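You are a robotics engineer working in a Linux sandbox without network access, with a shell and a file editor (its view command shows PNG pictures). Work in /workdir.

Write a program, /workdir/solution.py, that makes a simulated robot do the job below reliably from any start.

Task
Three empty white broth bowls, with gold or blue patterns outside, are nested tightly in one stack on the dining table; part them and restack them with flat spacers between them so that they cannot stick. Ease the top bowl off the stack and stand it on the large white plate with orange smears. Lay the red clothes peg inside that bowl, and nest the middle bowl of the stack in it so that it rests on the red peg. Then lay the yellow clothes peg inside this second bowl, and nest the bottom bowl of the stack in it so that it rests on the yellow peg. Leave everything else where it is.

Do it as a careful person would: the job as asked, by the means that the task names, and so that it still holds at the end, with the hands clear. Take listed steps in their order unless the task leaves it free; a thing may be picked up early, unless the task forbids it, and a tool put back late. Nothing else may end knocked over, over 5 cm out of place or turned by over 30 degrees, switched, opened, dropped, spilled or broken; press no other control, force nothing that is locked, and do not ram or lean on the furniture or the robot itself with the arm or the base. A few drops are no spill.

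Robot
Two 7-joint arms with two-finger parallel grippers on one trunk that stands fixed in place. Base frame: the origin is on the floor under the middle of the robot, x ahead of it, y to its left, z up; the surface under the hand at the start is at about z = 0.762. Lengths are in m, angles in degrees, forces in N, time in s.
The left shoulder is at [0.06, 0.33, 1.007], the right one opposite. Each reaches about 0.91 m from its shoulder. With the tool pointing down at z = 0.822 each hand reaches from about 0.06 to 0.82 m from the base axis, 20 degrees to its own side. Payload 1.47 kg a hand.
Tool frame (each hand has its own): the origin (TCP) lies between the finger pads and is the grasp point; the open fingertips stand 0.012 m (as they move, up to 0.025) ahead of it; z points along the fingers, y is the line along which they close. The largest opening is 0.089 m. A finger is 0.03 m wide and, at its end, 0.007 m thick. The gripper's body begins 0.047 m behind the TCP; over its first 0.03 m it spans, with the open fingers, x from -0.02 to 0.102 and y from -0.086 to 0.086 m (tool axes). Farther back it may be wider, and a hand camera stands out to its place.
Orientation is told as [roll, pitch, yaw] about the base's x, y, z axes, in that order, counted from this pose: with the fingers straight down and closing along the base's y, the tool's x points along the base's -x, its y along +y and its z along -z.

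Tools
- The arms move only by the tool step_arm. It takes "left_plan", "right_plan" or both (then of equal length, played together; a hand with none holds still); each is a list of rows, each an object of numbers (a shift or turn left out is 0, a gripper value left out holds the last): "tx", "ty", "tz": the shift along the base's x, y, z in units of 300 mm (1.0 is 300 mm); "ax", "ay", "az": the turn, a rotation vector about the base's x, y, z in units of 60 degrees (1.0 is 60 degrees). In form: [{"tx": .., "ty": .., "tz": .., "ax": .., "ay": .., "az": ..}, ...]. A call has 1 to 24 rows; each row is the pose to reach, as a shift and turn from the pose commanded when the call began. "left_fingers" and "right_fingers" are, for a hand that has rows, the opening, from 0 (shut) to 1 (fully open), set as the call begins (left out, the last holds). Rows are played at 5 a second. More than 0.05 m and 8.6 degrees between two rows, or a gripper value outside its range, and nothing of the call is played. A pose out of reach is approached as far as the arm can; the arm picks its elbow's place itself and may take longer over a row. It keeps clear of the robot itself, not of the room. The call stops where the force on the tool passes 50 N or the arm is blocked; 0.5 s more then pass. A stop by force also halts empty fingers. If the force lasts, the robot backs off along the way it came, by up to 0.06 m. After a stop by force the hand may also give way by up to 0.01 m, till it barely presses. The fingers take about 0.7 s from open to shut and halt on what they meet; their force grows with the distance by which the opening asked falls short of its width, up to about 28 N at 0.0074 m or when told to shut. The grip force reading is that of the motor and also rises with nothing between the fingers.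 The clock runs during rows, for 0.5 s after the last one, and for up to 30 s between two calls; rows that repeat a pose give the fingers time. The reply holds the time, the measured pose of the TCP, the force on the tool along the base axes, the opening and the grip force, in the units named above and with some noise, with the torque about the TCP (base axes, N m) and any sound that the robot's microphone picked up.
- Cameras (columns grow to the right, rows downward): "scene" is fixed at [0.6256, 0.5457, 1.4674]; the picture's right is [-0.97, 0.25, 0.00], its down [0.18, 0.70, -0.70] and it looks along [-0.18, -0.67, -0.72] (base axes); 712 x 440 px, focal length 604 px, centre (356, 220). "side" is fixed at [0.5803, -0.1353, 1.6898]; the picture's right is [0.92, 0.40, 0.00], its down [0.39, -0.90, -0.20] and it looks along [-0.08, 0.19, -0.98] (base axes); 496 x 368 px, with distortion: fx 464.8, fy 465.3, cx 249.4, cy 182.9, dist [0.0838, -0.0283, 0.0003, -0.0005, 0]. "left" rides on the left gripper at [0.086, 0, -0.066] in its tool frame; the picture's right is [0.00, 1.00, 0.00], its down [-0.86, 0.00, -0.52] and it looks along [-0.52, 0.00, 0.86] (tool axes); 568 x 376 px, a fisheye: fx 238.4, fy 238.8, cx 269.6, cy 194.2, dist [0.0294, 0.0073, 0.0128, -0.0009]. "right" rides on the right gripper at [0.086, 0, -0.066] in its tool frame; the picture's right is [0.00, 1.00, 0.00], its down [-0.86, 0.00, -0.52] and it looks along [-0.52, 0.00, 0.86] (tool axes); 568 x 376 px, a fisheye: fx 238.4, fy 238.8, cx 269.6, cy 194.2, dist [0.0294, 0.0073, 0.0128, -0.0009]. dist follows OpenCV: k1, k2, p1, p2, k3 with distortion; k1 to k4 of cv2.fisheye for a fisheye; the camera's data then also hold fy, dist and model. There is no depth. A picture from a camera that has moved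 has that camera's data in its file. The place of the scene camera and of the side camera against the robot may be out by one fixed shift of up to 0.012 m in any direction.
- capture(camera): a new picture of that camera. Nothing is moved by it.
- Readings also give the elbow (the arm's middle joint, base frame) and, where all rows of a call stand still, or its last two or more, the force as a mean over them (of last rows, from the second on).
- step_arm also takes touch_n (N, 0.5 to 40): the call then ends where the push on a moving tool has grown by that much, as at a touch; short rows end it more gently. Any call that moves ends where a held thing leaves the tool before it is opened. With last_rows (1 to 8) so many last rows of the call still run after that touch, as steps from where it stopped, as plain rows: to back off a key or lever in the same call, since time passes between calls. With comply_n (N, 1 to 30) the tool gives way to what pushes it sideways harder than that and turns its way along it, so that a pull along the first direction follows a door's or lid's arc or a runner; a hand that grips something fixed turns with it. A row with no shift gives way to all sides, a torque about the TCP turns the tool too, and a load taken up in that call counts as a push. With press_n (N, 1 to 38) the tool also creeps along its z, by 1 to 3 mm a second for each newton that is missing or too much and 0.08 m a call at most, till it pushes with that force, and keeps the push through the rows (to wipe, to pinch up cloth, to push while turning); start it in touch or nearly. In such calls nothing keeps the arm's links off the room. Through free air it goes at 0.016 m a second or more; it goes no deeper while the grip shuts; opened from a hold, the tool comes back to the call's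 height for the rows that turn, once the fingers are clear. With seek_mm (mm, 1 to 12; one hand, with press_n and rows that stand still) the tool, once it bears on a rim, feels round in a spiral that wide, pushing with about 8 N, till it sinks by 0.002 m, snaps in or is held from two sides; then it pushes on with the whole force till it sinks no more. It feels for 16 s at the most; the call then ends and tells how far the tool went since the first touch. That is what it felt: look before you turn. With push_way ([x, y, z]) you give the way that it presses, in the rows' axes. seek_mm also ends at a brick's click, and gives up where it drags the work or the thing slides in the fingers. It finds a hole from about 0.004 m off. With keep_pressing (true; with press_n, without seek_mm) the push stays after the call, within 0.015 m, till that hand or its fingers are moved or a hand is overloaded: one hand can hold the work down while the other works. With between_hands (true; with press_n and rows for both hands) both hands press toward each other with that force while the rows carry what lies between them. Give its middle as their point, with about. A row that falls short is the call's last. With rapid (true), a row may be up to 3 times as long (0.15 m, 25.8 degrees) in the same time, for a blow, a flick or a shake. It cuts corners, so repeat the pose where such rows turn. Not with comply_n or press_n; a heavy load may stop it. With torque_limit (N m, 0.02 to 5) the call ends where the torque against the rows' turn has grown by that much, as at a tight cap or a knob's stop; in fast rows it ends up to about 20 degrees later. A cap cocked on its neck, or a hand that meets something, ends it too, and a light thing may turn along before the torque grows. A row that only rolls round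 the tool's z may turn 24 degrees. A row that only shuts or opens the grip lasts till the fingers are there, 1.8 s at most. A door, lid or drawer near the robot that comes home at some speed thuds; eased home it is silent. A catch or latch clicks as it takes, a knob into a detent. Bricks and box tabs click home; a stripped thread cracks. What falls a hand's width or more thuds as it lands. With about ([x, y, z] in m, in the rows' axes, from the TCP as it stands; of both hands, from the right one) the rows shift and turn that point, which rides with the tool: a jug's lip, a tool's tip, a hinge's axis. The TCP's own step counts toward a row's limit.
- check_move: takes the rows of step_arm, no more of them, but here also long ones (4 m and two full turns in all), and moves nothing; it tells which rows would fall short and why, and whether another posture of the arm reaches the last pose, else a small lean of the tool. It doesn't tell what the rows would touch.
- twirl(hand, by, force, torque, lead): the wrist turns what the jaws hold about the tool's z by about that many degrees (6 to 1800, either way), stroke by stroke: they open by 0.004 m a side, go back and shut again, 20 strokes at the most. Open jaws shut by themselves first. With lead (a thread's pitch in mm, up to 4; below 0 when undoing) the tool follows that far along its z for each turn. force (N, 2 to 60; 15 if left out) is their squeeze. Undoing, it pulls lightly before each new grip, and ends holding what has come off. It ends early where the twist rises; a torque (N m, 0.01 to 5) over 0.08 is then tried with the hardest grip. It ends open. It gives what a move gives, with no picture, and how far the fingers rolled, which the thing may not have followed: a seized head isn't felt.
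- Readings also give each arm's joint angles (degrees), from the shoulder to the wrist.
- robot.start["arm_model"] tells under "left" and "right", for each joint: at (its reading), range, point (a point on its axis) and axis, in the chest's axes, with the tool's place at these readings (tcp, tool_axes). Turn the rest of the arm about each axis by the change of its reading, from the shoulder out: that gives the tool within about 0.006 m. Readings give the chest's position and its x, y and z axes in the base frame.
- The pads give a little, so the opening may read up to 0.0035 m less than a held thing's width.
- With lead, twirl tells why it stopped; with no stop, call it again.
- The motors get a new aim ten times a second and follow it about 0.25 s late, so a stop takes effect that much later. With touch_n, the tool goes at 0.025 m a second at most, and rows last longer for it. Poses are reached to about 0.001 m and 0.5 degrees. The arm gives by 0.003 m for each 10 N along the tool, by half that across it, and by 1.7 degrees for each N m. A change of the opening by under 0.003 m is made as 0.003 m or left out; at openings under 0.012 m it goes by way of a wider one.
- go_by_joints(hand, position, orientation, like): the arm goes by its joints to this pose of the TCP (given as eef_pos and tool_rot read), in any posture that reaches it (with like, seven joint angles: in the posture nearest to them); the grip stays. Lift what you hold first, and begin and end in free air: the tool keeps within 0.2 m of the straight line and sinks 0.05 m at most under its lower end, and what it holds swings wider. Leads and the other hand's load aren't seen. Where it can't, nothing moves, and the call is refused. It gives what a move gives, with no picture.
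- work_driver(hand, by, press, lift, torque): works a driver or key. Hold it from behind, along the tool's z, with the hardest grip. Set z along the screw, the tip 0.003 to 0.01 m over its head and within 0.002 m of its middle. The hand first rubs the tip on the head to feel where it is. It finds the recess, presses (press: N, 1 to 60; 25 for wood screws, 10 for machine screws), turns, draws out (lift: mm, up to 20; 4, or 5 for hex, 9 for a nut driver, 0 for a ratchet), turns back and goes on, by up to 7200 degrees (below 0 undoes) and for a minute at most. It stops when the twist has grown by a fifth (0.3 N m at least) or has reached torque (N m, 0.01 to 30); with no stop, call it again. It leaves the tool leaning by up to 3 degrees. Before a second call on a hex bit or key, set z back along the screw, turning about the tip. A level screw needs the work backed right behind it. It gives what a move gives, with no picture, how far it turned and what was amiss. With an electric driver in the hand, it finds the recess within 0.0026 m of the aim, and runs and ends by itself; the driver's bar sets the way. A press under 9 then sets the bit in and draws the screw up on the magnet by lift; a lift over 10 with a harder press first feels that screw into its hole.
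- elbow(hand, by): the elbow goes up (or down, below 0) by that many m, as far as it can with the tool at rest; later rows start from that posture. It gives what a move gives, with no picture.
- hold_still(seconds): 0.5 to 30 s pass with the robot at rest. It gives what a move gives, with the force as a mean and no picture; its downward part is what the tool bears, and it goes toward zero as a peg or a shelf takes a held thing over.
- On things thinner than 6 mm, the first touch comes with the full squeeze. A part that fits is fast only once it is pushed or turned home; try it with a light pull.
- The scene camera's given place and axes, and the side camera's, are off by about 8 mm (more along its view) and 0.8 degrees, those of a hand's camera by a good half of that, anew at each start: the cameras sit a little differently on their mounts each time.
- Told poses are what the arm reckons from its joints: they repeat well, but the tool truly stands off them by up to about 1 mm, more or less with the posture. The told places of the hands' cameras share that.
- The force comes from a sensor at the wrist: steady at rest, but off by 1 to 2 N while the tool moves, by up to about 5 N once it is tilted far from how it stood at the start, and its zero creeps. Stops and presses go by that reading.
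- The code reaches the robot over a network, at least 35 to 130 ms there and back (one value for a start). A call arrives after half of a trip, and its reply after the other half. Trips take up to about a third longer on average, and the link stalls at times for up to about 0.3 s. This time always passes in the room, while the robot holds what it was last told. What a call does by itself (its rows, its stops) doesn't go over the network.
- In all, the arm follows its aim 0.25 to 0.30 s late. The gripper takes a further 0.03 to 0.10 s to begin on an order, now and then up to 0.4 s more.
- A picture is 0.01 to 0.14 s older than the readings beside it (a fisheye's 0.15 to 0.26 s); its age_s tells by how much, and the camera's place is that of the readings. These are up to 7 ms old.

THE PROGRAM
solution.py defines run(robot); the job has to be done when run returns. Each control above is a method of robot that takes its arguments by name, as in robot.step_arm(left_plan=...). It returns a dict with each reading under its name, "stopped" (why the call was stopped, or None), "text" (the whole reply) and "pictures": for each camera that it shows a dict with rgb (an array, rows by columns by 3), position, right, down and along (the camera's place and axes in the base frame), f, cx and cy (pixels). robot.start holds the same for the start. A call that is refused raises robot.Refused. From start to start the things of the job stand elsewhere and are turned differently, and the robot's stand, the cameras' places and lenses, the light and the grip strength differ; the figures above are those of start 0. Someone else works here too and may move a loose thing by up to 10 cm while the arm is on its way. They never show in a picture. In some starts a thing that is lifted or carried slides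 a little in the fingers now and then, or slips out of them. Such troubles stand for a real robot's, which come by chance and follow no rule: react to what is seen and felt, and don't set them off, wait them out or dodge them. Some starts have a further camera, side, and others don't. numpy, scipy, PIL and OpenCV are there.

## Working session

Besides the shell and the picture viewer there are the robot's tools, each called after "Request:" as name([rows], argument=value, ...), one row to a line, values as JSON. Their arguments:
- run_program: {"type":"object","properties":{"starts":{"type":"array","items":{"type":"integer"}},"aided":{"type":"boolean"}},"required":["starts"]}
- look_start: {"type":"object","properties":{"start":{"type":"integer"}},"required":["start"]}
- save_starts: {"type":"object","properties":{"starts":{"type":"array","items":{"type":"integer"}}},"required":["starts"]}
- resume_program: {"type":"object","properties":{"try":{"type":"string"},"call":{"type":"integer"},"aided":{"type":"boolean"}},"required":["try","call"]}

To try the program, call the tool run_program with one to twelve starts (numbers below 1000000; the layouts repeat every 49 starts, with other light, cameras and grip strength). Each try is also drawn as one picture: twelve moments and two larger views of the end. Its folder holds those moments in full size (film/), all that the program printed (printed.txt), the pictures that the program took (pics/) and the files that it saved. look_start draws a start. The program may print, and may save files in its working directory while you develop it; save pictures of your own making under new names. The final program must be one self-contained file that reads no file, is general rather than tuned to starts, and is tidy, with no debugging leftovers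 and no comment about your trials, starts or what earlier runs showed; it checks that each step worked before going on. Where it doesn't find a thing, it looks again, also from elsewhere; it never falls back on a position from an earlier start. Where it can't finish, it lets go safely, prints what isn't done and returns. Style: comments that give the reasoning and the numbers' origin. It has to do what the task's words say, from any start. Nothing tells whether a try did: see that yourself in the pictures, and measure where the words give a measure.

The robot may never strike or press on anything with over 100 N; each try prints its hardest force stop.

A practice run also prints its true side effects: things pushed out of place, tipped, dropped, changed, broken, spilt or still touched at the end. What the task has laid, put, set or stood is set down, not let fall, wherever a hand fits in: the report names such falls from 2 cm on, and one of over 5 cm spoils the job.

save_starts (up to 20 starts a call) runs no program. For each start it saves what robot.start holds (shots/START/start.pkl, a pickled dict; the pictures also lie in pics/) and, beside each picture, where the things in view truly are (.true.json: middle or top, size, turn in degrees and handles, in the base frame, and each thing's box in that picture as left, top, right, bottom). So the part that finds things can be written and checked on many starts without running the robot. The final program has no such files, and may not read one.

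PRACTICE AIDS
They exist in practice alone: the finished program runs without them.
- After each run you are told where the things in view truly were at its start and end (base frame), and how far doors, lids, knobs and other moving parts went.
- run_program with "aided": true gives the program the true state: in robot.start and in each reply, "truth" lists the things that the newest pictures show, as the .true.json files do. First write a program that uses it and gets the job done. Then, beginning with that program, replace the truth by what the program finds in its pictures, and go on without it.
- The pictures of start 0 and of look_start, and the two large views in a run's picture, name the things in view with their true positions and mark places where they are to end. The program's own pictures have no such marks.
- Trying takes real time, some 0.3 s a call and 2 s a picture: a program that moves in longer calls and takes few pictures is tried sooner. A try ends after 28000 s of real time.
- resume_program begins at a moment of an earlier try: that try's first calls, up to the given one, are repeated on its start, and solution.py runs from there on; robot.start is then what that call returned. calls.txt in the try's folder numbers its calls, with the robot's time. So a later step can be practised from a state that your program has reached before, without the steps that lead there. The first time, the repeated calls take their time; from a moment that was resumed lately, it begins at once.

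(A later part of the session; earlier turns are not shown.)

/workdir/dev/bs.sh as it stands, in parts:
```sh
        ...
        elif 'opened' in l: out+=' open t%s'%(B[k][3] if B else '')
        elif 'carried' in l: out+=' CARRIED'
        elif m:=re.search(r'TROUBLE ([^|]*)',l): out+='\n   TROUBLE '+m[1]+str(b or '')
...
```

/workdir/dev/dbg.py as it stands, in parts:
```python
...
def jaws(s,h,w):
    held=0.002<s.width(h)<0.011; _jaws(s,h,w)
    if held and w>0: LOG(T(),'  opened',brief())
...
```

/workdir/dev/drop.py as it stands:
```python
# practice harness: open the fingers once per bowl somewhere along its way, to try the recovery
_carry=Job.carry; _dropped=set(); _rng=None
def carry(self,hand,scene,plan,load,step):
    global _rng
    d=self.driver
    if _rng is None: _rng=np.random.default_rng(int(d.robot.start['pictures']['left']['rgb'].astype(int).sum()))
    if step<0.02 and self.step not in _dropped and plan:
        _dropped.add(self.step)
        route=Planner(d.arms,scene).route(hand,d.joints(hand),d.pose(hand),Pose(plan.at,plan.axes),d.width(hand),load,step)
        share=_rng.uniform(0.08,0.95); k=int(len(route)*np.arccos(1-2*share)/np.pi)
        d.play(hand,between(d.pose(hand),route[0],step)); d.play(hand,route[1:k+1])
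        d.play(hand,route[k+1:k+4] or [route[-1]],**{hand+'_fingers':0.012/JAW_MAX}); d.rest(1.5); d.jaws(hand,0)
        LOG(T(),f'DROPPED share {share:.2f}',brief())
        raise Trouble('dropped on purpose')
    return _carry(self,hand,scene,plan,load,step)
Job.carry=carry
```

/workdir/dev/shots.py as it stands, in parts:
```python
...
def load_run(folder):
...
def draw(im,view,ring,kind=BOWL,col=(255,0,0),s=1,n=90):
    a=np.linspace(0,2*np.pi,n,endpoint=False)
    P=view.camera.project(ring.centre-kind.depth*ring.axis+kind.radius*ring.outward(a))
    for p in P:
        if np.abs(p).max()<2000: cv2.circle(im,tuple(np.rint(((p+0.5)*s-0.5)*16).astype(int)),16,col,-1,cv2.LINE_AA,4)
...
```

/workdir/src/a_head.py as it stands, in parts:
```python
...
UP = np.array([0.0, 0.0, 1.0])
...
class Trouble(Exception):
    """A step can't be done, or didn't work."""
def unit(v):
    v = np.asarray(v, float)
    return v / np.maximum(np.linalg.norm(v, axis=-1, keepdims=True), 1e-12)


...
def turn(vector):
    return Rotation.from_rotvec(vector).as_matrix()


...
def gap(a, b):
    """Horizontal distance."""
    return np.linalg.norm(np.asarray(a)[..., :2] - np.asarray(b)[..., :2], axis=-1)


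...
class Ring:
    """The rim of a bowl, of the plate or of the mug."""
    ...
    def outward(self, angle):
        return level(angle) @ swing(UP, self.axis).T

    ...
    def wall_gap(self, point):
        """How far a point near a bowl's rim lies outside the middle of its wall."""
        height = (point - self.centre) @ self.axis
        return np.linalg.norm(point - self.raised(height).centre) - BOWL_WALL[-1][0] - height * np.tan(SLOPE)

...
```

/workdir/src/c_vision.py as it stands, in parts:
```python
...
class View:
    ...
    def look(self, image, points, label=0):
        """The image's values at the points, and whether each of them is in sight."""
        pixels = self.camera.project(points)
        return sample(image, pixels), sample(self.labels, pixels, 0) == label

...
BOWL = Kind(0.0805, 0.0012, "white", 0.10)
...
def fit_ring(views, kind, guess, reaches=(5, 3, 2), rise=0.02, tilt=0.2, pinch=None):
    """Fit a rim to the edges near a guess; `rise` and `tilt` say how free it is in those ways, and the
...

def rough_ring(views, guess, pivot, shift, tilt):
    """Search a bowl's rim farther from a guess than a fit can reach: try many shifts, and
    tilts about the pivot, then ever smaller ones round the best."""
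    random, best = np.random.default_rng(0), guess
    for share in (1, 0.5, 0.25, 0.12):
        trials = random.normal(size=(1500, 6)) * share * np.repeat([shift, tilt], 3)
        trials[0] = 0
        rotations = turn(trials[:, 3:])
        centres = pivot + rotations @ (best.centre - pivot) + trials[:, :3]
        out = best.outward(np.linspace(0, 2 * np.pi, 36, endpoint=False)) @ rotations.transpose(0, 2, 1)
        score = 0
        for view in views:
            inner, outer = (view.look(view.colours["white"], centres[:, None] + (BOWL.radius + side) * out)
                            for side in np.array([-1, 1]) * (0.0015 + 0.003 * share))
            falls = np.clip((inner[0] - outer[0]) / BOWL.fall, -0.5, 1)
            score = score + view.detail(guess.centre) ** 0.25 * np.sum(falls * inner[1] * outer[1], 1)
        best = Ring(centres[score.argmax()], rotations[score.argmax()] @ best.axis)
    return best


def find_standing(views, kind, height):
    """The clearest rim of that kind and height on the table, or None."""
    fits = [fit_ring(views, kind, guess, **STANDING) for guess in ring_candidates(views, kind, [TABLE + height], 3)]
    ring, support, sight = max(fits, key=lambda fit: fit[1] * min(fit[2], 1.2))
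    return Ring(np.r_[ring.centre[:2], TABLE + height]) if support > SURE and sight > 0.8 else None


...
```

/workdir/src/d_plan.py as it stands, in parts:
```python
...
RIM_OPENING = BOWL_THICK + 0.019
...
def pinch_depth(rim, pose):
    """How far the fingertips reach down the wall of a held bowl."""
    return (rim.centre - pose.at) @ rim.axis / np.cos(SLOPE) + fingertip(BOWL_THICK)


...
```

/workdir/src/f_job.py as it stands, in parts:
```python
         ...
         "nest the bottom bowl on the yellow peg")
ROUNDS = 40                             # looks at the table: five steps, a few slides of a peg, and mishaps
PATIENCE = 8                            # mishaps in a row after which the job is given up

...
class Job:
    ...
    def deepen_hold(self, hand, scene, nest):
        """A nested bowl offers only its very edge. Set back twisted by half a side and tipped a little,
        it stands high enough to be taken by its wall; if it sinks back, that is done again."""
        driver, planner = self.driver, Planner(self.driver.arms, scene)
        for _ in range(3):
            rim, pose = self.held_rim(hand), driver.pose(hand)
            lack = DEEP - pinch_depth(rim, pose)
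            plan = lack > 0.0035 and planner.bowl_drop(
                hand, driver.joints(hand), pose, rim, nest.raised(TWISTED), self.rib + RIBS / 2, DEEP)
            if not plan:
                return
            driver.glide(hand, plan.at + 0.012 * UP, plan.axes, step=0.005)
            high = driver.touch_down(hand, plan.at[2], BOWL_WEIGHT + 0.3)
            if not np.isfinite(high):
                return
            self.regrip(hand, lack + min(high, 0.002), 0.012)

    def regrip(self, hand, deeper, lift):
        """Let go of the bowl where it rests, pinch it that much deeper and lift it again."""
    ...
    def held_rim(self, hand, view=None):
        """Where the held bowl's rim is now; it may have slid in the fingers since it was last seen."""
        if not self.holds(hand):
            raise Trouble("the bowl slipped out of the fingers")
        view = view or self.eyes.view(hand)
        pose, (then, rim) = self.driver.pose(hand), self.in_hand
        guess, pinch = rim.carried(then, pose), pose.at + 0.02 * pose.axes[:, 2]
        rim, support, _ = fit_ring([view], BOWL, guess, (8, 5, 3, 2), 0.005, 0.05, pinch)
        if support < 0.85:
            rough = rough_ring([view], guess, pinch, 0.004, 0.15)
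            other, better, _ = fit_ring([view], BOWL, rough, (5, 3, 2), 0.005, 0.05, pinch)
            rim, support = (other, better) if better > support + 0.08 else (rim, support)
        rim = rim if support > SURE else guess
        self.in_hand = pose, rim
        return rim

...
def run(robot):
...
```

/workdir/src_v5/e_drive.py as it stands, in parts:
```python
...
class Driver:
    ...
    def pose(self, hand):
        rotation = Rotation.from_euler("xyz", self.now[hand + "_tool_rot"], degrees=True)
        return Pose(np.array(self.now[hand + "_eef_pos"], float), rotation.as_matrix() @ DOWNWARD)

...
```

```bash
cd /workdir && python - <<'EOF'
def sub(path, old, new, n=1):
    s=open(path).read(); assert s.count(old)==n, (path, old, s.count(old)); open(path,'w').write(s.replace(old,new))
C,F='src/c_vision.py','src/f_job.py'
s=open(C).read()
i,j=s.index('def rough_ring('),s.index('def find_standing(')
s=s[:i]+'''def slid_ring(view, guess, pinch, along):
    """Search a held bowl's rim farther from a guess than a fit can reach: try many slides along
    the fingers and tilts about the pinch, then ever smaller ones round the best."""
    random, best = np.random.default_rng(0), guess
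    for share in (1, 0.5, 0.25, 0.12):
        trials = random.normal(size=(3000, 7)) * share * [0.15, 0.15, 0.15, 0.002, 0.002, 0.002, 0.012]
        trials[0] = 0
        rotations = turn(trials[:, :3])
        centres = pinch + rotations @ (best.centre - pinch) + trials[:, 3:6] + trials[:, 6:] * along
        out = best.outward(np.linspace(0, 2 * np.pi, 36, endpoint=False)) @ rotations.transpose(0, 2, 1)
        inner, outer = (view.look(view.colours["white"], centres[:, None] + (BOWL.radius + side) * out)
                        for side in np.array([-1, 1]) * (0.0015 + 0.003 * share))
        score = np.sum(np.clip((inner[0] - outer[0]) / BOWL.fall, -0.5, 1) * inner[1] * outer[1], 1)
        best = Ring(centres[score.argmax()], rotations[score.argmax()] @ best.axis)
    return best


'''+s[j:]
open(C,'w').write(s)
sub(F,'rough = rough_ring([view], guess, pinch, 0.004, 0.15)','rough = slid_ring(view, guess, pinch, pose.axes[:, 2])')
EOF
cat > /tmp/t.py <<'EOF'
import sys; sys.path.insert(0,'/workdir/dev')
from shots import *
from multiprocessing import Pool
exec(open('/workdir/src_v5/c_vision.py').read().split('def rough_ring')[1].split('def find_standing')[0].join(['def rough_ring','']))
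def held(v,guess,P,new):
    rim,s,_=fit_ring([v],BOWL,guess,(8,5,3,2),0.005,0.05,P)
    if s<0.85:
        rough=slid_ring(v,guess,P,v.pose.axes[:,2]) if new else rough_ring([v],guess,P,0.004,0.15)
        o,b,_=fit_ring([v],BOWL,rough,(5,3,2),0.005,0.05,P)
        if b>s+0.08: rim,s=o,b
    return rim,s
def one(run):
    out=[]
    try: D,view,n=load_run(run)
    except Exception as e: return out
    rng=np.random.default_rng(1)
    for k,V in enumerate(D['views']):
        w=V['now'][V['hand']+'_width']
        if not 0.005<w<0.0095 or not V['now'].get('truth'): continue
        v=view(k); T=[t for t in v.truth if t['name']=='broth bowl']
        t=max([t for t in T if gap(t['centre'],v.pose.at)<0.1],key=lambda t:t['centre'][2],default=None)
        if t is None: continue
        P=v.pose.at+0.02*v.pose.axes[:,2]; rad=unit((P-t['centre'])*[1,1,0]); a=np.radians(t['tilt'])
        if t['tilt']>9: continue
        ax=np.cos(a)*UP-np.sin(a)*rad; g=Ring(np.array(t['centre'])+0.0365*ax,ax)
        if abs(g.wall_gap(P))>0.002: continue
        over=len([u for u in T if gap(u['centre'],t['centre'])<0.03 and 0<t['centre'][2]-u['centre'][2]<0.045])>0
        for big in (0,1):
            R=turn(rng.normal(size=3)*(0.07 if big else 0.01)); g2=Ring(P+R@(g.centre-P)-(rng.uniform(0,0.022) if big else 0.001*rng.normal())*v.pose.axes[:,2],R@g.axis)
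            e=[big,over]
            for new in (0,1):
                r,s=held(v,g2,P,new); e+=[1000*np.linalg.norm(r.centre-g.centre),s]
            out.append(e)
    return out
runs=sorted(glob.glob('runs/02[257]_start*'))
with Pool(2) as p: E=np.array([x for o in p.map(one,runs) for x in o])
for big in (0,1):
  for over in (0,1):
    e=E[(E[:,0]==big)&(E[:,1]==over)]
    print('big',big,'over',over,len(e),*[f"| good {np.sum((e[:,c]<5)&(e[:,c+1]>0.6))} unsure {np.sum(e[:,c+1]<=0.6)} wrong {np.sum((e[:,c]>=5)&(e[:,c+1]>0.6))} max {np.max(e[e[:,c+1]>0.6,c]):.0f}" for c in (2,4)])
D,view,n=load_run('runs/027_start14'); v=view(9); P=v.pose.at+0.02*v.pose.axes[:,2]
print([t for t in v.truth if t['name']=='broth bowl'][0]['centre'])
g=Ring(np.array([0.5885,-0.119,0.8895])); 
rad=unit((P-g.centre)*[1,1,0]); a=np.radians(8); g=Ring(P-0.0765*rad*np.cos(a)+0.012*UP,np.cos(a)*UP-np.sin(a)*rad)
r,s=held(v,g,P,1); print(r.centre*1000,np.degrees(r.tilt),s,pinch_depth(r,v.pose),pinch_depth(g,v.pose))
im=big(v,2) if callable(big) else np.ascontiguousarray(cv2.resize(v.raw,None,fx=2,fy=2)); draw(im,v,g,col=(0,255,0),s=2); draw(im,v,r,s=2); cv2.imwrite('/tmp/m.png',im[...,::-1])
EOF
time python /tmp/t.py
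```

```text
big 0 over 0 141 | good 120 unsure 19 wrong 2 max 8 | good 121 unsure 18 wrong 2 max 35
big 0 over 1 87 | good 69 unsure 18 wrong 0 max 4 | good 69 unsure 18 wrong 0 max 4
big 1 over 0 141 | good 89 unsure 36 wrong 16 max 20 | good 113 unsure 20 wrong 8 max 35
big 1 over 1 87 | good 54 unsure 27 wrong 6 max 16 | good 64 unsure 20 wrong 3 max 10
[0.591, -0.123, 0.826]
[ 591.36 -119.61  890.28] 8.026264990526302 0.32019412994384766 0.029086556688924098 0.028504924446244764
real	1m1.784s
user	1m41.373s
sys	0m7.894s
```

```bash
cd /workdir && python - <<'EOF'
s=open('/tmp/t.py').read()
s=s.replace("            out.append(e)\n","""            out.append(e)
            if s>0.6 and e[-2]>7 or (not big and s<0.6):
                print(run[-12:],k,'big',big,'err %.0f s %.2f'%(e[-2],s),'tilt',t['tilt'],'depth %.0f'%(1000*pinch_depth(g,v.pose)),'over',over,flush=True)
""")
s=s.replace("for new in (0,1):\n                r,s=held(v,g2,P,new); e+=[1000*np.linalg.norm(r.centre-g.centre),s]","r,s=held(v,g2,P,1); e+=[1000*np.linalg.norm(r.centre-g.centre),s]*2")
open('/tmp/t2.py','w').write(s)
EOF
python /tmp/t2.py | head -60
```

```text
/022_start23 59 big 0 err 0 s 0.59 tilt 0 depth 15 over True
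/022_start23 79 big 0 err 1 s 0.57 tilt 7 depth 7 over True
/022_start17 20 big 0 err 15 s 0.28 tilt 0 depth 11 over False
/022_start17 43 big 0 err 19 s 0.47 tilt 1 depth 9 over True
/022_start24 20 big 1 err 11 s 0.60 tilt 1 depth 14 over False
/022_start17 58 big 0 err 28 s 0.31 tilt 1 depth 14 over False
/022_start17 59 big 0 err 8 s 0.08 tilt 2 depth 11 over True
/022_start17 82 big 0 err 31 s 0.34 tilt 2 depth 9 over True
/022_start17 95 big 0 err 31 s 0.41 tilt 2 depth 10 over True
/022_start17 96 big 0 err 21 s 0.45 tilt 3 depth 9 over False
/022_start17 115 big 0 err 4 s 0.28 tilt 1 depth 15 over False
/022_start17 125 big 0 err 11 s 0.53 tilt 5 depth 12 over True
/022_start17 126 big 0 err 2 s 0.40 tilt 1 depth 13 over False
/022_start17 128 big 0 err 14 s 0.48 tilt 1 depth 12 over False
/022_start29 102 big 1 err 17 s 0.63 tilt 1 depth 13 over False
/022_start17 138 big 0 err 2 s 0.37 tilt 1 depth 14 over False
/022_start17 147 big 0 err 5 s 0.41 tilt 5 depth 10 over True
/022_start17 148 big 0 err 45 s 0.45 tilt 0 depth 10 over False
/022_start17 150 big 0 err 24 s 0.40 tilt 0 depth 9 over True
/022_start17 160 big 0 err 4 s 0.31 tilt 1 depth 15 over False
/022_start17 161 big 0 err 4 s 0.28 tilt 7 depth 9 over False
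/022_start17 177 big 0 err 3 s 0.38 tilt 1 depth 16 over False
/022_start17 179 big 0 err 24 s 0.54 tilt 0 depth 10 over False
/022_start17 213 big 0 err 15 s 0.15 tilt 6 depth 11 over True
/022_start17 214 big 0 err 37 s 0.45 tilt 1 depth 13 over False
/022_start17 216 big 0 err 38 s 0.54 tilt 1 depth 13 over False
/022_start17 217 big 0 err 18 s 0.34 tilt 0 depth 12 over False
/022_start17 218 big 0 err 22 s 0.59 tilt 1 depth 13 over True
/022_start17 227 big 0 err 46 s 0.47 tilt 2 depth 9 over True
/022_start17 240 big 0 err 19 s 0.54 tilt 1 depth 11 over False
s/022_start5 20 big 1 err 9 s 0.66 tilt 3 depth 10 over False
/022_start17 249 big 0 err 18 s 0.42 tilt 1 depth 14 over False
/022_start17 259 big 0 err 40 s 0.30 tilt 0 depth 12 over False
/022_start17 260 big 0 err 35 s 0.98 tilt 1 depth 13 over False
/022_start17 260 big 1 err 35 s 0.98 tilt 1 depth 13 over False
s/022_start9 17 big 0 err 8 s 0.68 tilt 0 depth 13 over False
s/022_start9 88 big 1 err 12 s 0.67 tilt 1 depth 14 over False
/027_start35 9 big 1 err 7 s 0.64 tilt 0 depth 8 over True
/027_start35 10 big 0 err 2 s 0.54 tilt 8 depth 29 over True
/027_start35 11 big 0 err 1 s 0.57 tilt 8 depth 29 over True
/027_start40 11 big 0 err 4 s 0.58 tilt 9 depth 28 over True
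/027_start43 10 big 0 err 1 s 0.54 tilt 7 depth 24 over True
/027_start43 11 big 0 err 1 s 0.56 tilt 7 depth 24 over True
/027_start45 10 big 1 err 10 s 0.61 tilt 7 depth 28 over True
/027_start45 11 big 0 err 2 s 0.60 tilt 7 depth 28 over True
/027_start45 14 big 1 err 23 s 0.62 tilt 0 depth 28 over False
/027_start45 57 big 1 err 10 s 0.72 tilt 4 depth 25 over False
big 0 over 0 141 | good 121 unsure 18 wrong 2 max 35 | good 121 unsure 18 wrong 2 max 35
big 0 over 1 87 | good 69 unsure 18 wrong 0 max 4 | good 69 unsure 18 wrong 0 max 4
big 1 over 0 141 | good 113 unsure 20 wrong 8 max 35 | good 113 unsure 20 wrong 8 max 35
big 1 over 1 87 | good 64 unsure 20 wrong 3 max 10 | good 64 unsure 20 wrong 3 max 10
[0.591, -0.123, 0.826]
[ 591.36 -119.61  890.28] 8.026264990526302 0.32019412994384766 0.029086556688924098 0.028504924446244764
```

View /tmp/m.png

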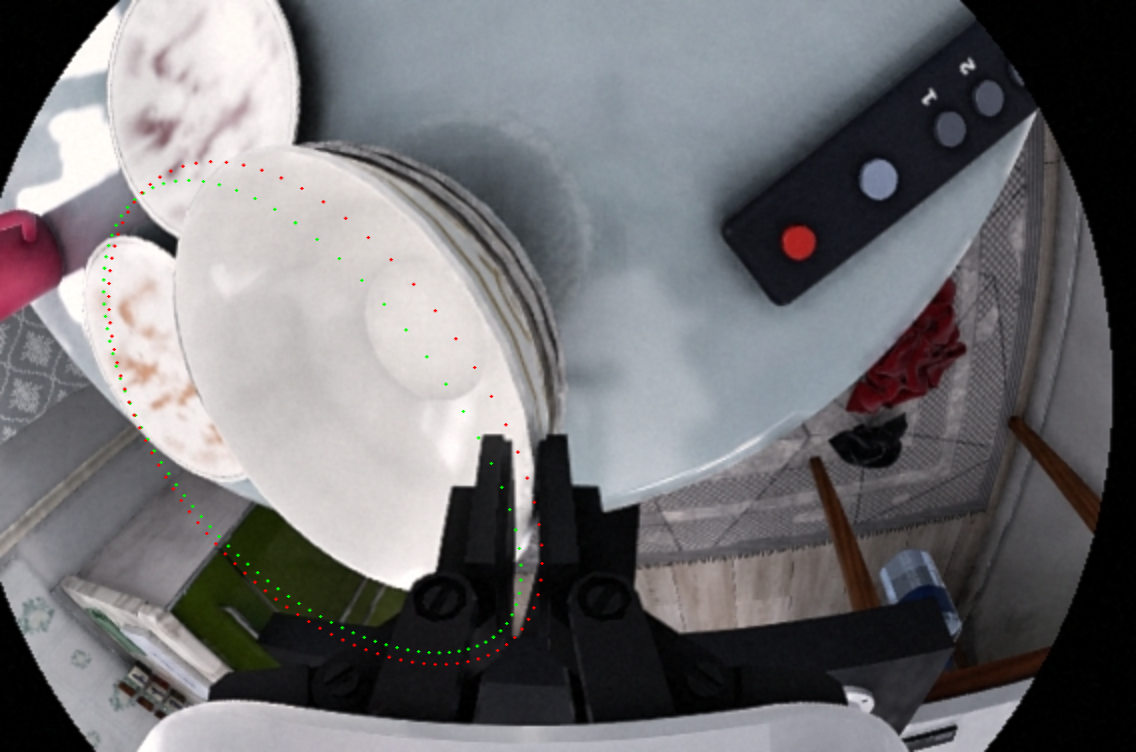

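```bash
cd /workdir && python - <<'EOF'
def sub(path, old, new, n=1):
    s=open(path).read(); assert s.count(old)==n, (path, old, s.count(old)); open(path,'w').write(s.replace(old,new))
F='src/f_job.py'
sub(F,'''            if not np.isfinite(high):
                return
            self.regrip(hand, lack + min(high, 0.002), 0.012)
''','''            if high > 0.005:            # it has sagged, and there is no telling how it will lie
                driver.jaws(hand, RIM_OPENING)
                raise Trouble("the bowl slid in the fingers")
            if np.isfinite(high):
                self.regrip(hand, lack + high, 0.012)
''')
sub(F,'ROUNDS = 40 ','ROUNDS = 50 ')
sub(F,'PATIENCE = 8  ','PATIENCE = 10 ')
EOF
sed -i 's/0.012\/JAW_MAX/0.016\/JAW_MAX/' dev/drop.py; python dev/build.py dbg drop
```

```text
2007 lines
```

Request:
run_program(starts=[5,9,17,24,37,44], aided=true)

```text
start 5: the program ran to its end; ended at 995 s after 578 calls; force stops 0; side effects: none; picture: runs/028_start5/film.png
truly, at the start (base frame, m): broth bowl middle [0.59, -0.12, 0.821], turned -90.0 degrees; plate middle [0.61, 0.105, 0.771], turned -90.0 degrees; clothes peg middle [0.857, 0.218, 0.766], turned -13.0 degrees; broth bowl middle [0.59, -0.12, 0.81], turned -90.0 degrees; clothes peg middle [0.472, 0.043, 0.766], turned 16.0 degrees; broth bowl middle [0.59, -0.12, 0.798], turned -90.0 degrees; remote power button middle [0.586, -0.28, 0.781], slid to -0.0 (shut 0.0, open 0.002); remote channel button middle [0.605, -0.316, 0.781], slid to -0.0 (shut 0.0, open 0.002); remote control middle [0.615, -0.335, 0.77], turned 28.0 degrees; remote number one button middle [0.62, -0.348, 0.781], slid to -0.0 (shut 0.0, open 0.002); saucer middle [0.735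, -0.035, 0.771], turned -90.0 degrees; mug middle [0.753, 0.207, 0.815], turned -80.0 degrees; teaspoon middle [0.78, -0.119, 0.765], turned -20.0 degrees
truly, at the end (base frame, m): broth bowl middle [0.609, 0.12, 0.802], turned -90.0 degrees; plate middle [0.61, 0.105, 0.771], turned -90.0 degrees; clothes peg middle [0.61, 0.117, 0.782], turned 57.0 degrees; broth bowl middle [0.613, 0.119, 0.823], turned -90.0 degrees; clothes peg middle [0.613, 0.121, 0.803], turned 7.0 degrees; broth bowl middle [0.608, 0.121, 0.844], turned -125.0 degrees; remote channel button middle [0.605, -0.316, 0.781], slid to -0.0 (shut 0.0, open 0.002); remote number one button middle [0.62, -0.348, 0.781], slid to -0.0 (shut 0.0, open 0.002); remote power button middle [0.586, -0.28, 0.781], slid to -0.0 (shut 0.0, open 0.002); remote number two button middle [0.63, -0.367, 0.781], slid to -0.0 (shut 0.0, open 0.002); remote number three button middle [0.64, -0.385, 0.781], slid to -0.0 (shut 0.0, open 0.002); remote control middle [0.615, -0.335, 0.77], turned 28.0 degrees; mug middle [0.753, 0.207, 0.815], turned -80.0 degrees
truly, parts that move: remote power button slides from 0 (shut) to 2 (open) mm: -0 at the start, -0 to -0 on the way, -0 at the end; remote channel button slides from 0 (shut) to 2 (open) mm: -0 at the start, -0 to -0 on the way, -0 at the end; remote number one button slides from 0 (shut) to 2 (open) mm: -0 at the start, -0 to -0 on the way, -0 at the end; remote number two button slides from 0 (shut) to 2 (open) mm: -0 at the start, -0 to -0 on the way, -0 at the end; remote number three button slides from 0 (shut) to 2 (open) mm: -0 at the start, -0 to -0 on the way, -0 at the end
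While trying to stand the top bowl on the plate: dropped on purpose.
While trying to nest the middle bowl on the red peg: dropped on purpose.
While trying to nest the bottom bowl on the yellow peg: dropped on purpose.
Done: the three bowls stand on the plate with a peg between each pair.

start 9: the program ran to its end; ended at 973 s after 595 calls; force stops 0; side effects: none; picture: runs/028_start9/film.png
truly, at the start (base frame, m): broth bowl middle [0.59, -0.12, 0.821], turned -90.0 degrees; plate middle [0.61, 0.105, 0.771], turned -90.0 degrees; clothes peg middle [0.797, 0.1, 0.766], turned 92.0 degrees; broth bowl middle [0.59, -0.12, 0.81], turned -90.0 degrees; clothes peg middle [0.48, 0.01, 0.766], turned -90.0 degrees; broth bowl middle [0.59, -0.12, 0.798], turned -90.0 degrees; remote power button middle [0.586, -0.28, 0.781], slid to -0.0 (shut 0.0, open 0.002); remote channel button middle [0.605, -0.316, 0.781], slid to -0.0 (shut 0.0, open 0.002); remote control middle [0.615, -0.335, 0.77], turned 28.0 degrees; remote number one button middle [0.62, -0.348, 0.781], slid to -0.0 (shut 0.0, open 0.002); mug middle [0.753, 0.207, 0.815], turned -80.0 degrees; remote number two button middle [0.63, -0.367, 0.781], slid to -0.0 (shut 0.0, open 0.002); remote number three button middle [0.639, -0.386, 0.781], slid to -0.0 (shut 0.0, open 0.002); saucer middle [0.735, -0.035, 0.771], turned -90.0 degrees
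truly, at the end (base frame, m): broth bowl middle [0.61, 0.109, 0.802], turned -68.0 degrees; plate middle [0.612, 0.103, 0.771], turned -91.0 degrees; clothes peg middle [0.609, 0.113, 0.782], turned 156.0 degrees; broth bowl middle [0.609, 0.112, 0.823], turned -67.0 degrees; clothes peg middle [0.611, 0.109, 0.803], turned -105.0 degrees; broth bowl middle [0.609, 0.105, 0.844], turned -105.0 degrees; remote channel button middle [0.605, -0.316, 0.781], slid to -0.0 (shut 0.0, open 0.002); remote number one button middle [0.62, -0.348, 0.781], slid to -0.0 (shut 0.0, open 0.002); remote power button middle [0.586, -0.28, 0.781], slid to -0.0 (shut 0.0, open 0.002); remote number two button middle [0.63, -0.367, 0.781], slid to -0.0 (shut 0.0, open 0.002); remote number three button middle [0.639, -0.386, 0.781], slid to -0.0 (shut 0.0, open 0.002); remote control middle [0.615, -0.335, 0.77], turned 28.0 degrees; mug middle [0.753, 0.207, 0.815], turned -80.0 degrees
truly, parts that move: remote power button slides from 0 (shut) to 2 (open) mm: -0 at the start, -0 to -0 on the way, -0 at the end; remote channel button slides from 0 (shut) to 2 (open) mm: -0 at the start, -0 to -0 on the way, -0 at the end; remote number one button slides from 0 (shut) to 2 (open) mm: -0 at the start, -0 to -0 on the way, -0 at the end; remote number two button slides from 0 (shut) to 2 (open) mm: -0 at the start, -0 to -0 on the way, -0 at the end; remote number three button slides from 0 (shut) to 2 (open) mm: -0 at the start, -0 to -0 on the way, -0 at the end
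While trying to stand the top bowl on the plate: dropped on purpose.
While trying to nest the middle bowl on the red peg: dropped on purpose.
While trying to nest the bottom bowl on the yellow peg: dropped on purpose.
Done: the three bowls stand on the plate with a peg between each pair.

start 17: the program ran to its end; ended at 1033 s after 624 calls; force stops 0; side effects: none; picture: runs/028_start17/film.png
truly, at the start (base frame, m): broth bowl middle [0.54, -0.12, 0.821], turned -90.0 degrees; plate middle [0.56, 0.105, 0.771], turned -90.0 degrees; clothes peg middle [0.786, 0.252, 0.766], turned 162.0 degrees; broth bowl middle [0.54, -0.12, 0.81], turned -90.0 degrees; clothes peg middle [0.424, 0.057, 0.766], turned 143.0 degrees; broth bowl middle [0.54, -0.12, 0.798], turned -90.0 degrees; remote power button middle [0.536, -0.28, 0.781], slid to -0.0 (shut 0.0, open 0.002); remote channel button middle [0.555, -0.316, 0.781], slid to -0.0 (shut 0.0, open 0.002); remote control middle [0.565, -0.335, 0.77], turned 28.0 degrees; remote number one button middle [0.57, -0.348, 0.781], slid to -0.0 (shut 0.0, open 0.002); mug middle [0.703, 0.207, 0.815], turned -80.0 degrees; remote number two button middle [0.58, -0.367, 0.781], slid to -0.0 (shut 0.0, open 0.002); saucer middle [0.685, -0.035, 0.771], turned -90.0 degrees; remote number three button middle [0.589, -0.386, 0.781], slid to -0.0 (shut 0.0, open 0.002); teaspoon middle [0.73, -0.119, 0.765], turned -20.0 degrees
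truly, at the end (base frame, m): broth bowl middle [0.556, 0.114, 0.802], turned -40.0 degrees; plate middle [0.56, 0.105, 0.771], turned -90.0 degrees; clothes peg middle [0.558, 0.112, 0.782], turned -131.0 degrees; broth bowl middle [0.559, 0.11, 0.824], turned -24.0 degrees; clothes peg middle [0.558, 0.111, 0.804], turned -151.0 degrees; broth bowl middle [0.555, 0.117, 0.844], turned -96.0 degrees; remote number one button middle [0.57, -0.348, 0.781], slid to -0.0 (shut 0.0, open 0.002); remote channel button middle [0.555, -0.316, 0.781], slid to -0.0 (shut 0.0, open 0.002); remote number two button middle [0.58, -0.367, 0.781], slid to -0.0 (shut 0.0, open 0.002); remote number three button middle [0.589, -0.386, 0.781], slid to -0.0 (shut 0.0, open 0.002); remote power button middle [0.536, -0.28, 0.781], slid to -0.0 (shut 0.0, open 0.002); remote control middle [0.565, -0.335, 0.77], turned 28.0 degrees; mug middle [0.703, 0.207, 0.815], turned -80.0 degrees
truly, parts that move: remote power button slides from 0 (shut) to 2 (open) mm: -0 at the start, -0 to -0 on the way, -0 at the end; remote channel button slides from 0 (shut) to 2 (open) mm: -0 at the start, -0 to -0 on the way, -0 at the end; remote number one button slides from 0 (shut) to 2 (open) mm: -0 at the start, -0 to -0 on the way, -0 at the end; remote number two button slides from 0 (shut) to 2 (open) mm: -0 at the start, -0 to -0 on the way, -0 at the end; remote number three button slides from 0 (shut) to 2 (open) mm: -0 at the start, -0 to -0 on the way, -0 at the end
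While trying to stand the top bowl on the plate: dropped on purpose.
While trying to nest the middle bowl on the red peg: dropped on purpose.
While trying to nest the middle bowl on the red peg: the bowl slid in the fingers.
While trying to nest the bottom bowl on the yellow peg: dropped on purpose.
Done: the three bowls stand on the plate with a peg between each pair.

start 24: the program ran to its end; ended at 959 s after 553 calls; force stops 0; side effects: none; picture: runs/028_start24/film.png
truly, at the start (base frame, m): broth bowl middle [0.59, -0.12, 0.821], turned -90.0 degrees; plate middle [0.61, 0.105, 0.771], turned -90.0 degrees; clothes peg middle [0.906, 0.268, 0.766], turned 18.0 degrees; broth bowl middle [0.59, -0.12, 0.81], turned -90.0 degrees; clothes peg middle [0.48, 0.01, 0.766], turned -90.0 degrees; broth bowl middle [0.59, -0.12, 0.798], turned -90.0 degrees; remote power button middle [0.586, -0.28, 0.781], slid to -0.0 (shut 0.0, open 0.002); remote channel button middle [0.605, -0.316, 0.781], slid to -0.0 (shut 0.0, open 0.002); remote control middle [0.615, -0.335, 0.77], turned 28.0 degrees; remote number one button middle [0.62, -0.348, 0.781], slid to -0.0 (shut 0.0, open 0.002); remote number two button middle [0.63, -0.367, 0.781], slid to -0.0 (shut 0.0, open 0.002); remote number three button middle [0.639, -0.386, 0.781], slid to -0.0 (shut 0.0, open 0.002); saucer middle [0.735, -0.035, 0.771], turned -90.0 degrees; mug middle [0.753, 0.207, 0.815], turned -80.0 degrees; teaspoon middle [0.78, -0.119, 0.765], turned -20.0 degrees
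truly, at the end (base frame, m): broth bowl middle [0.622, 0.134, 0.802], turned -93.0 degrees; plate middle [0.61, 0.106, 0.771], turned -90.0 degrees; clothes peg middle [0.622, 0.13, 0.782], turned 51.0 degrees; broth bowl middle [0.621, 0.137, 0.825], turned -92.0 degrees; clothes peg middle [0.619, 0.135, 0.805], turned -71.0 degrees; broth bowl middle [0.618, 0.137, 0.846], turned -129.0 degrees; remote channel button middle [0.605, -0.316, 0.781], slid to -0.0 (shut 0.0, open 0.002); remote number one button middle [0.62, -0.348, 0.781], slid to -0.0 (shut 0.0, open 0.002); remote power button middle [0.586, -0.28, 0.781], slid to -0.0 (shut 0.0, open 0.002); remote number two button middle [0.63, -0.367, 0.781], slid to -0.0 (shut 0.0, open 0.002); remote number three button middle [0.639, -0.386, 0.781], slid to -0.0 (shut 0.0, open 0.002); remote control middle [0.615, -0.335, 0.77], turned 28.0 degrees; mug middle [0.753, 0.207, 0.815], turned -80.0 degrees
truly, parts that move: remote power button slides from 0 (shut) to 2 (open) mm: -0 at the start, -0 to -0 on the way, -0 at the end; remote channel button slides from 0 (shut) to 2 (open) mm: -0 at the start, -0 to -0 on the way, -0 at the end; remote number one button slides from 0 (shut) to 2 (open) mm: -0 at the start, -0 to -0 on the way, -0 at the end; remote number two button slides from 0 (shut) to 2 (open) mm: -0 at the start, -0 to -0 on the way, -0 at the end; remote number three button slides from 0 (shut) to 2 (open) mm: -0 at the start, -0 to -0 on the way, -0 at the end
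While trying to stand the top bowl on the plate: dropped on purpose.
While trying to nest the middle bowl on the red peg: dropped on purpose.
While trying to nest the middle bowl on the red peg: the right hand didn't get where it was sent (stopped in row 1 (right hand): the force on the tool changed by as much as was asked; the commanded pose now lies on the row's line, as far along as the tool got).
While trying to nest the bottom bowl on the yellow peg: dropped on purpose.
Done: the three bowls stand on the plate with a peg between each pair.

start 37: the program ran to its end; ended at 1226 s after 714 calls; force stops 0; side effects: none; picture: runs/028_start37/film.png
truly, at the start (base frame, m): broth bowl middle [0.49, -0.12, 0.821], turned -90.0 degrees; plate middle [0.51, 0.105, 0.771], turned -90.0 degrees; clothes peg middle [0.729, 0.163, 0.766], turned 176.0 degrees; broth bowl middle [0.49, -0.12, 0.81], turned -90.0 degrees; clothes peg middle [0.38, 0.01, 0.766], turned -90.0 degrees; broth bowl middle [0.49, -0.12, 0.798], turned -90.0 degrees; remote power button middle [0.486, -0.28, 0.781], slid to -0.0 (shut 0.0, open 0.002); remote channel button middle [0.505, -0.316, 0.781], slid to -0.0 (shut 0.0, open 0.002); remote number one button middle [0.52, -0.348, 0.781], slid to -0.0 (shut 0.0, open 0.002); remote control middle [0.515, -0.335, 0.77], turned 28.0 degrees; remote number two button middle [0.53, -0.367, 0.781], slid to -0.0 (shut 0.0, open 0.002); remote number three button middle [0.539, -0.385, 0.781], slid to -0.0 (shut 0.0, open 0.002); mug middle [0.653, 0.207, 0.815], turned -80.0 degrees; saucer middle [0.635, -0.035, 0.771], turned -90.0 degrees; teaspoon middle [0.68, -0.119, 0.765], turned -20.0 degrees
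truly, at the end (base frame, m): broth bowl middle [0.513, 0.106, 0.802], turned -107.0 degrees; plate middle [0.51, 0.105, 0.771], turned -90.0 degrees; clothes peg middle [0.514, 0.109, 0.782], turned 164.0 degrees; broth bowl middle [0.512, 0.111, 0.824], turned -72.0 degrees; clothes peg middle [0.515, 0.11, 0.803], turned -108.0 degrees; broth bowl middle [0.512, 0.105, 0.844], turned -110.0 degrees; remote number two button middle [0.53, -0.367, 0.781], slid to -0.0 (shut 0.0, open 0.002); remote number one button middle [0.52, -0.348, 0.781], slid to -0.0 (shut 0.0, open 0.002); remote number three button middle [0.539, -0.385, 0.781], slid to -0.0 (shut 0.0, open 0.002); remote channel button middle [0.505, -0.316, 0.781], slid to -0.0 (shut 0.0, open 0.002); remote control middle [0.515, -0.335, 0.77], turned 28.0 degrees; remote power button middle [0.486, -0.28, 0.781], slid to -0.0 (shut 0.0, open 0.002); mug middle [0.653, 0.207, 0.815], turned -80.0 degrees; teaspoon middle [0.68, -0.119, 0.765], turned -20.0 degrees
truly, parts that move: remote power button slides from 0 (shut) to 2 (open) mm: -0 at the start, -0 to -0 on the way, -0 at the end; remote channel button slides from 0 (shut) to 2 (open) mm: -0 at the start, -0 to -0 on the way, -0 at the end; remote number one button slides from 0 (shut) to 2 (open) mm: -0 at the start, -0 to -0 on the way, -0 at the end; remote number two button slides from 0 (shut) to 2 (open) mm: -0 at the start, -0 to -0 on the way, -0 at the end; remote number three button slides from 0 (shut) to 2 (open) mm: -0 at the start, -0 to -0 on the way, -0 at the end
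While trying to stand the top bowl on the plate: dropped on purpose.
While trying to nest the middle bowl on the red peg: dropped on purpose.
While trying to lay the red peg in the first bowl: the peg is no longer where it was seen.
While trying to nest the bottom bowl on the yellow peg: dropped on purpose.
Done: the three bowls stand on the plate with a peg between each pair.

start 44: the program ran to its end; ended at 940 s after 558 calls; force stops 0; side effects: none; picture: runs/028_start44/film.png
truly, at the start (base frame, m): broth bowl middle [0.54, -0.12, 0.821], turned -90.0 degrees; plate middle [0.56, 0.105, 0.771], turned -90.0 degrees; clothes peg middle [0.856, 0.231, 0.766], turned 164.0 degrees; broth bowl middle [0.54, -0.12, 0.81], turned -90.0 degrees; clothes peg middle [0.43, 0.01, 0.766], turned -90.0 degrees; broth bowl middle [0.54, -0.12, 0.798], turned -90.0 degrees; remote power button middle [0.536, -0.28, 0.781], slid to -0.0 (shut 0.0, open 0.002); remote channel button middle [0.555, -0.316, 0.781], slid to -0.0 (shut 0.0, open 0.002); remote number one button middle [0.57, -0.348, 0.781], slid to -0.0 (shut 0.0, open 0.002); remote control middle [0.565, -0.335, 0.77], turned 28.0 degrees; remote number two button middle [0.58, -0.367, 0.781], slid to -0.0 (shut 0.0, open 0.002); remote number three button middle [0.589, -0.386, 0.781], slid to -0.0 (shut 0.0, open 0.002); mug middle [0.703, 0.207, 0.815], turned -80.0 degrees; teaspoon middle [0.73, -0.119, 0.765], turned -20.0 degrees; saucer middle [0.685, -0.035, 0.771], turned -90.0 degrees
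truly, at the end (base frame, m): broth bowl middle [0.571, 0.165, 0.802], turned -90.0 degrees; plate middle [0.563, 0.134, 0.771], turned -91.0 degrees; clothes peg middle [0.574, 0.17, 0.782], turned 93.0 degrees; broth bowl middle [0.573, 0.169, 0.823], turned -52.0 degrees; clothes peg middle [0.572, 0.169, 0.803], turned -98.0 degrees; broth bowl middle [0.569, 0.165, 0.844], turned -85.0 degrees; remote number one button middle [0.57, -0.348, 0.781], slid to -0.0 (shut 0.0, open 0.002); remote channel button middle [0.555, -0.316, 0.781], slid to -0.0 (shut 0.0, open 0.002); remote number two button middle [0.58, -0.367, 0.781], slid to -0.0 (shut 0.0, open 0.002); remote number three button middle [0.589, -0.386, 0.781], slid to -0.0 (shut 0.0, open 0.002); remote power button middle [0.536, -0.28, 0.781], slid to -0.0 (shut 0.0, open 0.002); remote control middle [0.565, -0.335, 0.77], turned 28.0 degrees; mug middle [0.703, 0.207, 0.815], turned -80.0 degrees
truly, parts that move: remote power button slides from 0 (shut) to 2 (open) mm: -0 at the start, -0 to -0 on the way, -0 at the end; remote channel button slides from 0 (shut) to 2 (open) mm: -0 at the start, -0 to -0 on the way, -0 at the end; remote number one button slides from 0 (shut) to 2 (open) mm: -0 at the start, -0 to -0 on the way, -0 at the end; remote number two button slides from 0 (shut) to 2 (open) mm: -0 at the start, -0 to -0 on the way, -0 at the end; remote number three button slides from 0 (shut) to 2 (open) mm: -0 at the start, -0 to -0 on the way, -0 at the end
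While trying to stand the top bowl on the plate: dropped on purpose.
While trying to nest the middle bowl on the red peg: dropped on purpose.
While trying to nest the middle bowl on the red peg: the load slipped out of the fingers.
While trying to nest the bottom bowl on the yellow peg: dropped on purpose.
Done: the three bowls stand on the plate with a peg between each pair.
```

```bash
cd /workdir && sed -i "s/        elif 'carried' in l:/        elif 'DROPPED' in l: out+=' DROP'+l.split('share')[1][:5]+' '+' '.join('(%s,%s,%s t%s)'%x[:4] for x in B)\n        elif 'carried' in l:/" dev/bs.sh && dev/bs.sh runs/028_start{17,24,37,44} | grep -v "TROUBLE dropped" | cut -c1-330
```

```text
== runs/028_start17
S0 r c5.1 cl24 a-54 f1 d0.0085 shut7.6 d8 T-0.4 t8 open t8 shut8.1 d28 d28 shut0.0 DROP 0.23 (546,-104,836 t23) (539,-120,810 t1) (539,-120,798 t0)
   TROUBLE not all bowls are in sight (546,-104,836 t23)
S0 shut3.6 open t23 shut8.1 d28 d28 CARRIED d28 d28 T3.0 t2 open t0
S2 r c5.1 cl24 a270 f1 d0.0085 shut7.6 d9 T-0.5 t7 open t8 shut8.1 d27 d27 shut0.0 DROP 0.55 (557,77,815 t43) (545,25,828 t20) (533,-120,798 t0)
   TROUBLE not all bowls are in sight (545,25,828 t20)
S2 shut7.3 d31 CARRIED d30 d29 T6.2 t16 open t5 shut0.0
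S2 r c2.5 cl24 a270 f1 d0.0085 shut7.3 d6 T11.3 t18 open t5
   TROUBLE the bowl slid in the fingers (537,-123,812 t5)
S2 r c4.0 cl24 a306 f1 d0.0085 shut3.1 open t5 shut7.6 d7 T3.0 t11 open t11 shut8.4 d31 d31 CARRIED d31 d30 T2.1 t9 open t7 shut7.6 d14 T3.4 t1 open t4
S4 r c1.1 cl24 a270 f1 d0.028 shut6.7 open t0 shut8.1 d28 !right [526,-94,955] [ 0.4 -0.3  0.2]  ['heard: thud'] shut0.0 DROP 0.22 (555,116,802 t0) (556,114,825 t4) (532,-101,798 t0)
S4 r c1.3 cl24 a587 f-1 d0.028 shut7.6 d28 CARRIED d24 d25 T3.3 t4 open t5 shut4.5 d15 T-0.5 t1 open t0
1033 END 1748s real B[556,114,802]t0y-40 B[559,110,824]t6y-24 B[555,117,844]t0y-96 P[558,112,782]h139t6 P[558,111,804]h119t0
== runs/028_start24
S0 r c5.2 cl24 a234 f1 d0.0085 shut7.5 d9 T-0.1 t8 open t8 shut8.1 d28 d28 shut0.0 DROP 0.81 (591,46,810 t15) (591,-120,810 t0) (591,-120,798 t0)
   TROUBLE not all bowls are in sight (591,46,810 t15)
S0 shut8.1 d30 CARRIED d31 d29 T0.5 t1 open t0
S2 r c5.1 cl24 a270 f1 d0.0085 shut7.5 d9 T0.2 t8 open t8 shut8.1 d27 d27 shut0.0 DROP 0.58 (605,94,815 t49) (581,-4,824 t26) (588,-135,798 t0)
   TROUBLE the plate isn't in sight (581,-4,824 t26)
S2 shut5.2 open t27 shut8.1 d27 CARRIED d27 d28 !right [545,-195,876] [-0.1 -0.5 -1.5] stopped in row 1 (right hand): the force on the tool changed by as much 
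   TROUBLE the right hand didn't get where it was sent (stopped in row 1 (right hand): the force on the tool changed by as much as was asked; the commanded pose now lies on the row's line, as far along as the tool got) (580,-142,824 t15) !right [545,-195,875] [-0.4 -0.7 -0.6] stopped in row 3 (right hand): the force on the tool 
   TROUBLE a bowl lies askew (580,-141,823 t14)
S2 shut8.4 d30 d30 CARRIED d29 d30 T5.6 t9 open t6 shut7.2 d10 T3.0 t1 open t2
S4 r c1.1 cl24 a270 f1 d0.028 shut3.5 open t0 shut8.4 d30 shut0.0 DROP 0.43 (622,134,802 t0) (621,138,825 t2) (618,-75,798 t0)
S4 r c1.5 cl24 a577 f-1 d0.028 shut3.5 open t0 shut8.1 d31 CARRIED d30 d28 T5.2 t8 open t6 shut7.5 d12 T4.0 t1 open t4
959 END 1790s real B[622,134,802]t0y-93 B[621,137,825]t3y-92 B[618,137,846]t4y-129 P[622,130,782]h141t6 P[619,135,805]h19t4
== runs/028_start37
S0 r c5.1 cl24 a-54 f1 d0.0085 shut7.6 d5 T0.4 t9 open t10 shut8.4 d28 d28 shut0.0 DROP 0.55 (498,76,802 t0) (491,-120,810 t1) (491,-120,798 t0)
S0 r c1.2 cl24 a-54 f1 d0.028 shut7.6 d27 CARRIED d26 d27 T1.1 t0 open t0
S2 r c5.0 cl24 a270 f1 d0.0085 shut7.1 d7 T-2.1 t8 open t8 shut7.6 d27 d27 shut0.0 DROP 0.74 (506,79,815 t41) (507,28,829 t21) (493,-120,798 t0)
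   TROUBLE not all bowls are in sight (507,28,829 t21)
S2 shut5.2 open t20 shut7.6 d23 CARRIED d24 d23 T3.2 t12 open t7 shut0.0
S0 l c0.1 cl24 a486 f-1 d0.028 shut3.6 open t3 shut8.4 d30 CARRIED d31 d32 T1.6 t1 open t0
   TROUBLE the peg is no longer where it was seen (513,106,802 t0)
S2 r c2.0 cl24 a342 f1 d0.0085 shut5.6 open t6 shut7.6 d9 T-2.3 t8 open t9 shut8.0 d25 d26 CARRIED d26 d27 T3.3 t7 open t9 shut7.1 d18 T0.4 t0 open t2
S4 r c1.1 cl24 a270 f1 d0.028 shut6.4 open t0 shut8.0 d27 shut8.0 DROP 0.58 (513,106,802 t0) (513,111,824 t7) (513,60,888 t14)
S4 r c1.3 cl24 a334 f1 d0.028 shut6.9 d26 CARRIED d25 d25 T2.2 t4 open t6 shut7.6 d10 T2.4 t1 open t7 !right [589,53,938] [-0.1  0.   0.1]  ['right hand out of reach, approached as far as the arm can: row 1 (row 1
1226 END 1811s real B[513,106,802]t0y-107 B[512,111,824]t7y-72 B[512,105,844]t7y-110 P[514,109,782]h74t6 P[515,110,803]h162t8
== runs/028_start44
S0 r c5.1 cl24 a-54 f1 d0.0085 shut8.0 d9 T-0.6 t8 open t7 shut8.0 d27 d27 shut0.0 DROP 0.87 (570,66,806 t6) (539,-120,810 t0) (539,-120,798 t0)
S0 shut8.0 d28 CARRIED d28 d28 T-0.1 t0 open t0
S2 r c5.0 cl24 a270 f1 d0.0085 shut7.6 d8 T0.7 t8 open t9 shut8.0 d28 d28 shut0.0 DROP 0.17 (563,103,802 t0) (558,-52,816 t27) (546,-80,811 t49)
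   TROUBLE not all bowls are in sight (558,-52,816 t27)
S2 l c8.0 cl12 a522 f1 d0.0085 shut3.4 open t26 shut7.6 d9 !left [479,128,967] [-0.2  0.2  0. ] stopped in row 11 (left hand): the held thing left the tool; the commanded
   TROUBLE the load slipped out of the fingers (554,106,828 t8)
   TROUBLE a bowl lies askew (554,106,828 t8)
S2 shut8.0 d25 CARRIED d24 d24 T5.8 t13 open t13 shut7.6 d7 T3.0 t2 open t2
S2 r c5.0 cl24 a270 f1 d0.0085 shut7.6 d10 T-0.0 t7 open t9 shut8.0 d28 d28 CARRIED d29 d30 T2.7 t8 open t7 shut7.6 d9 T2.7 t0 open t6
S4 r c1.0 cl24 a270 f1 d0.028 shut6.1 open t0 shut8.0 d28 shut0.0 DROP 0.48 (571,165,802 t0) (573,169,824 t8) (571,-12,799 t0)
S4 r c1.3 cl24 a279 f1 d0.028 shut3.4 open t0 shut8.0 d29 CARRIED d30 d30 T4.0 t9 open t2 shut7.2 d8 T1.7 t1 open t1
940 END 1701s real B[571,165,802]t0y-90 B[573,169,823]t6y-52 B[569,165,844]t1y-85 P[574,170,782]h3t6 P[572,169,803]h172t1
```

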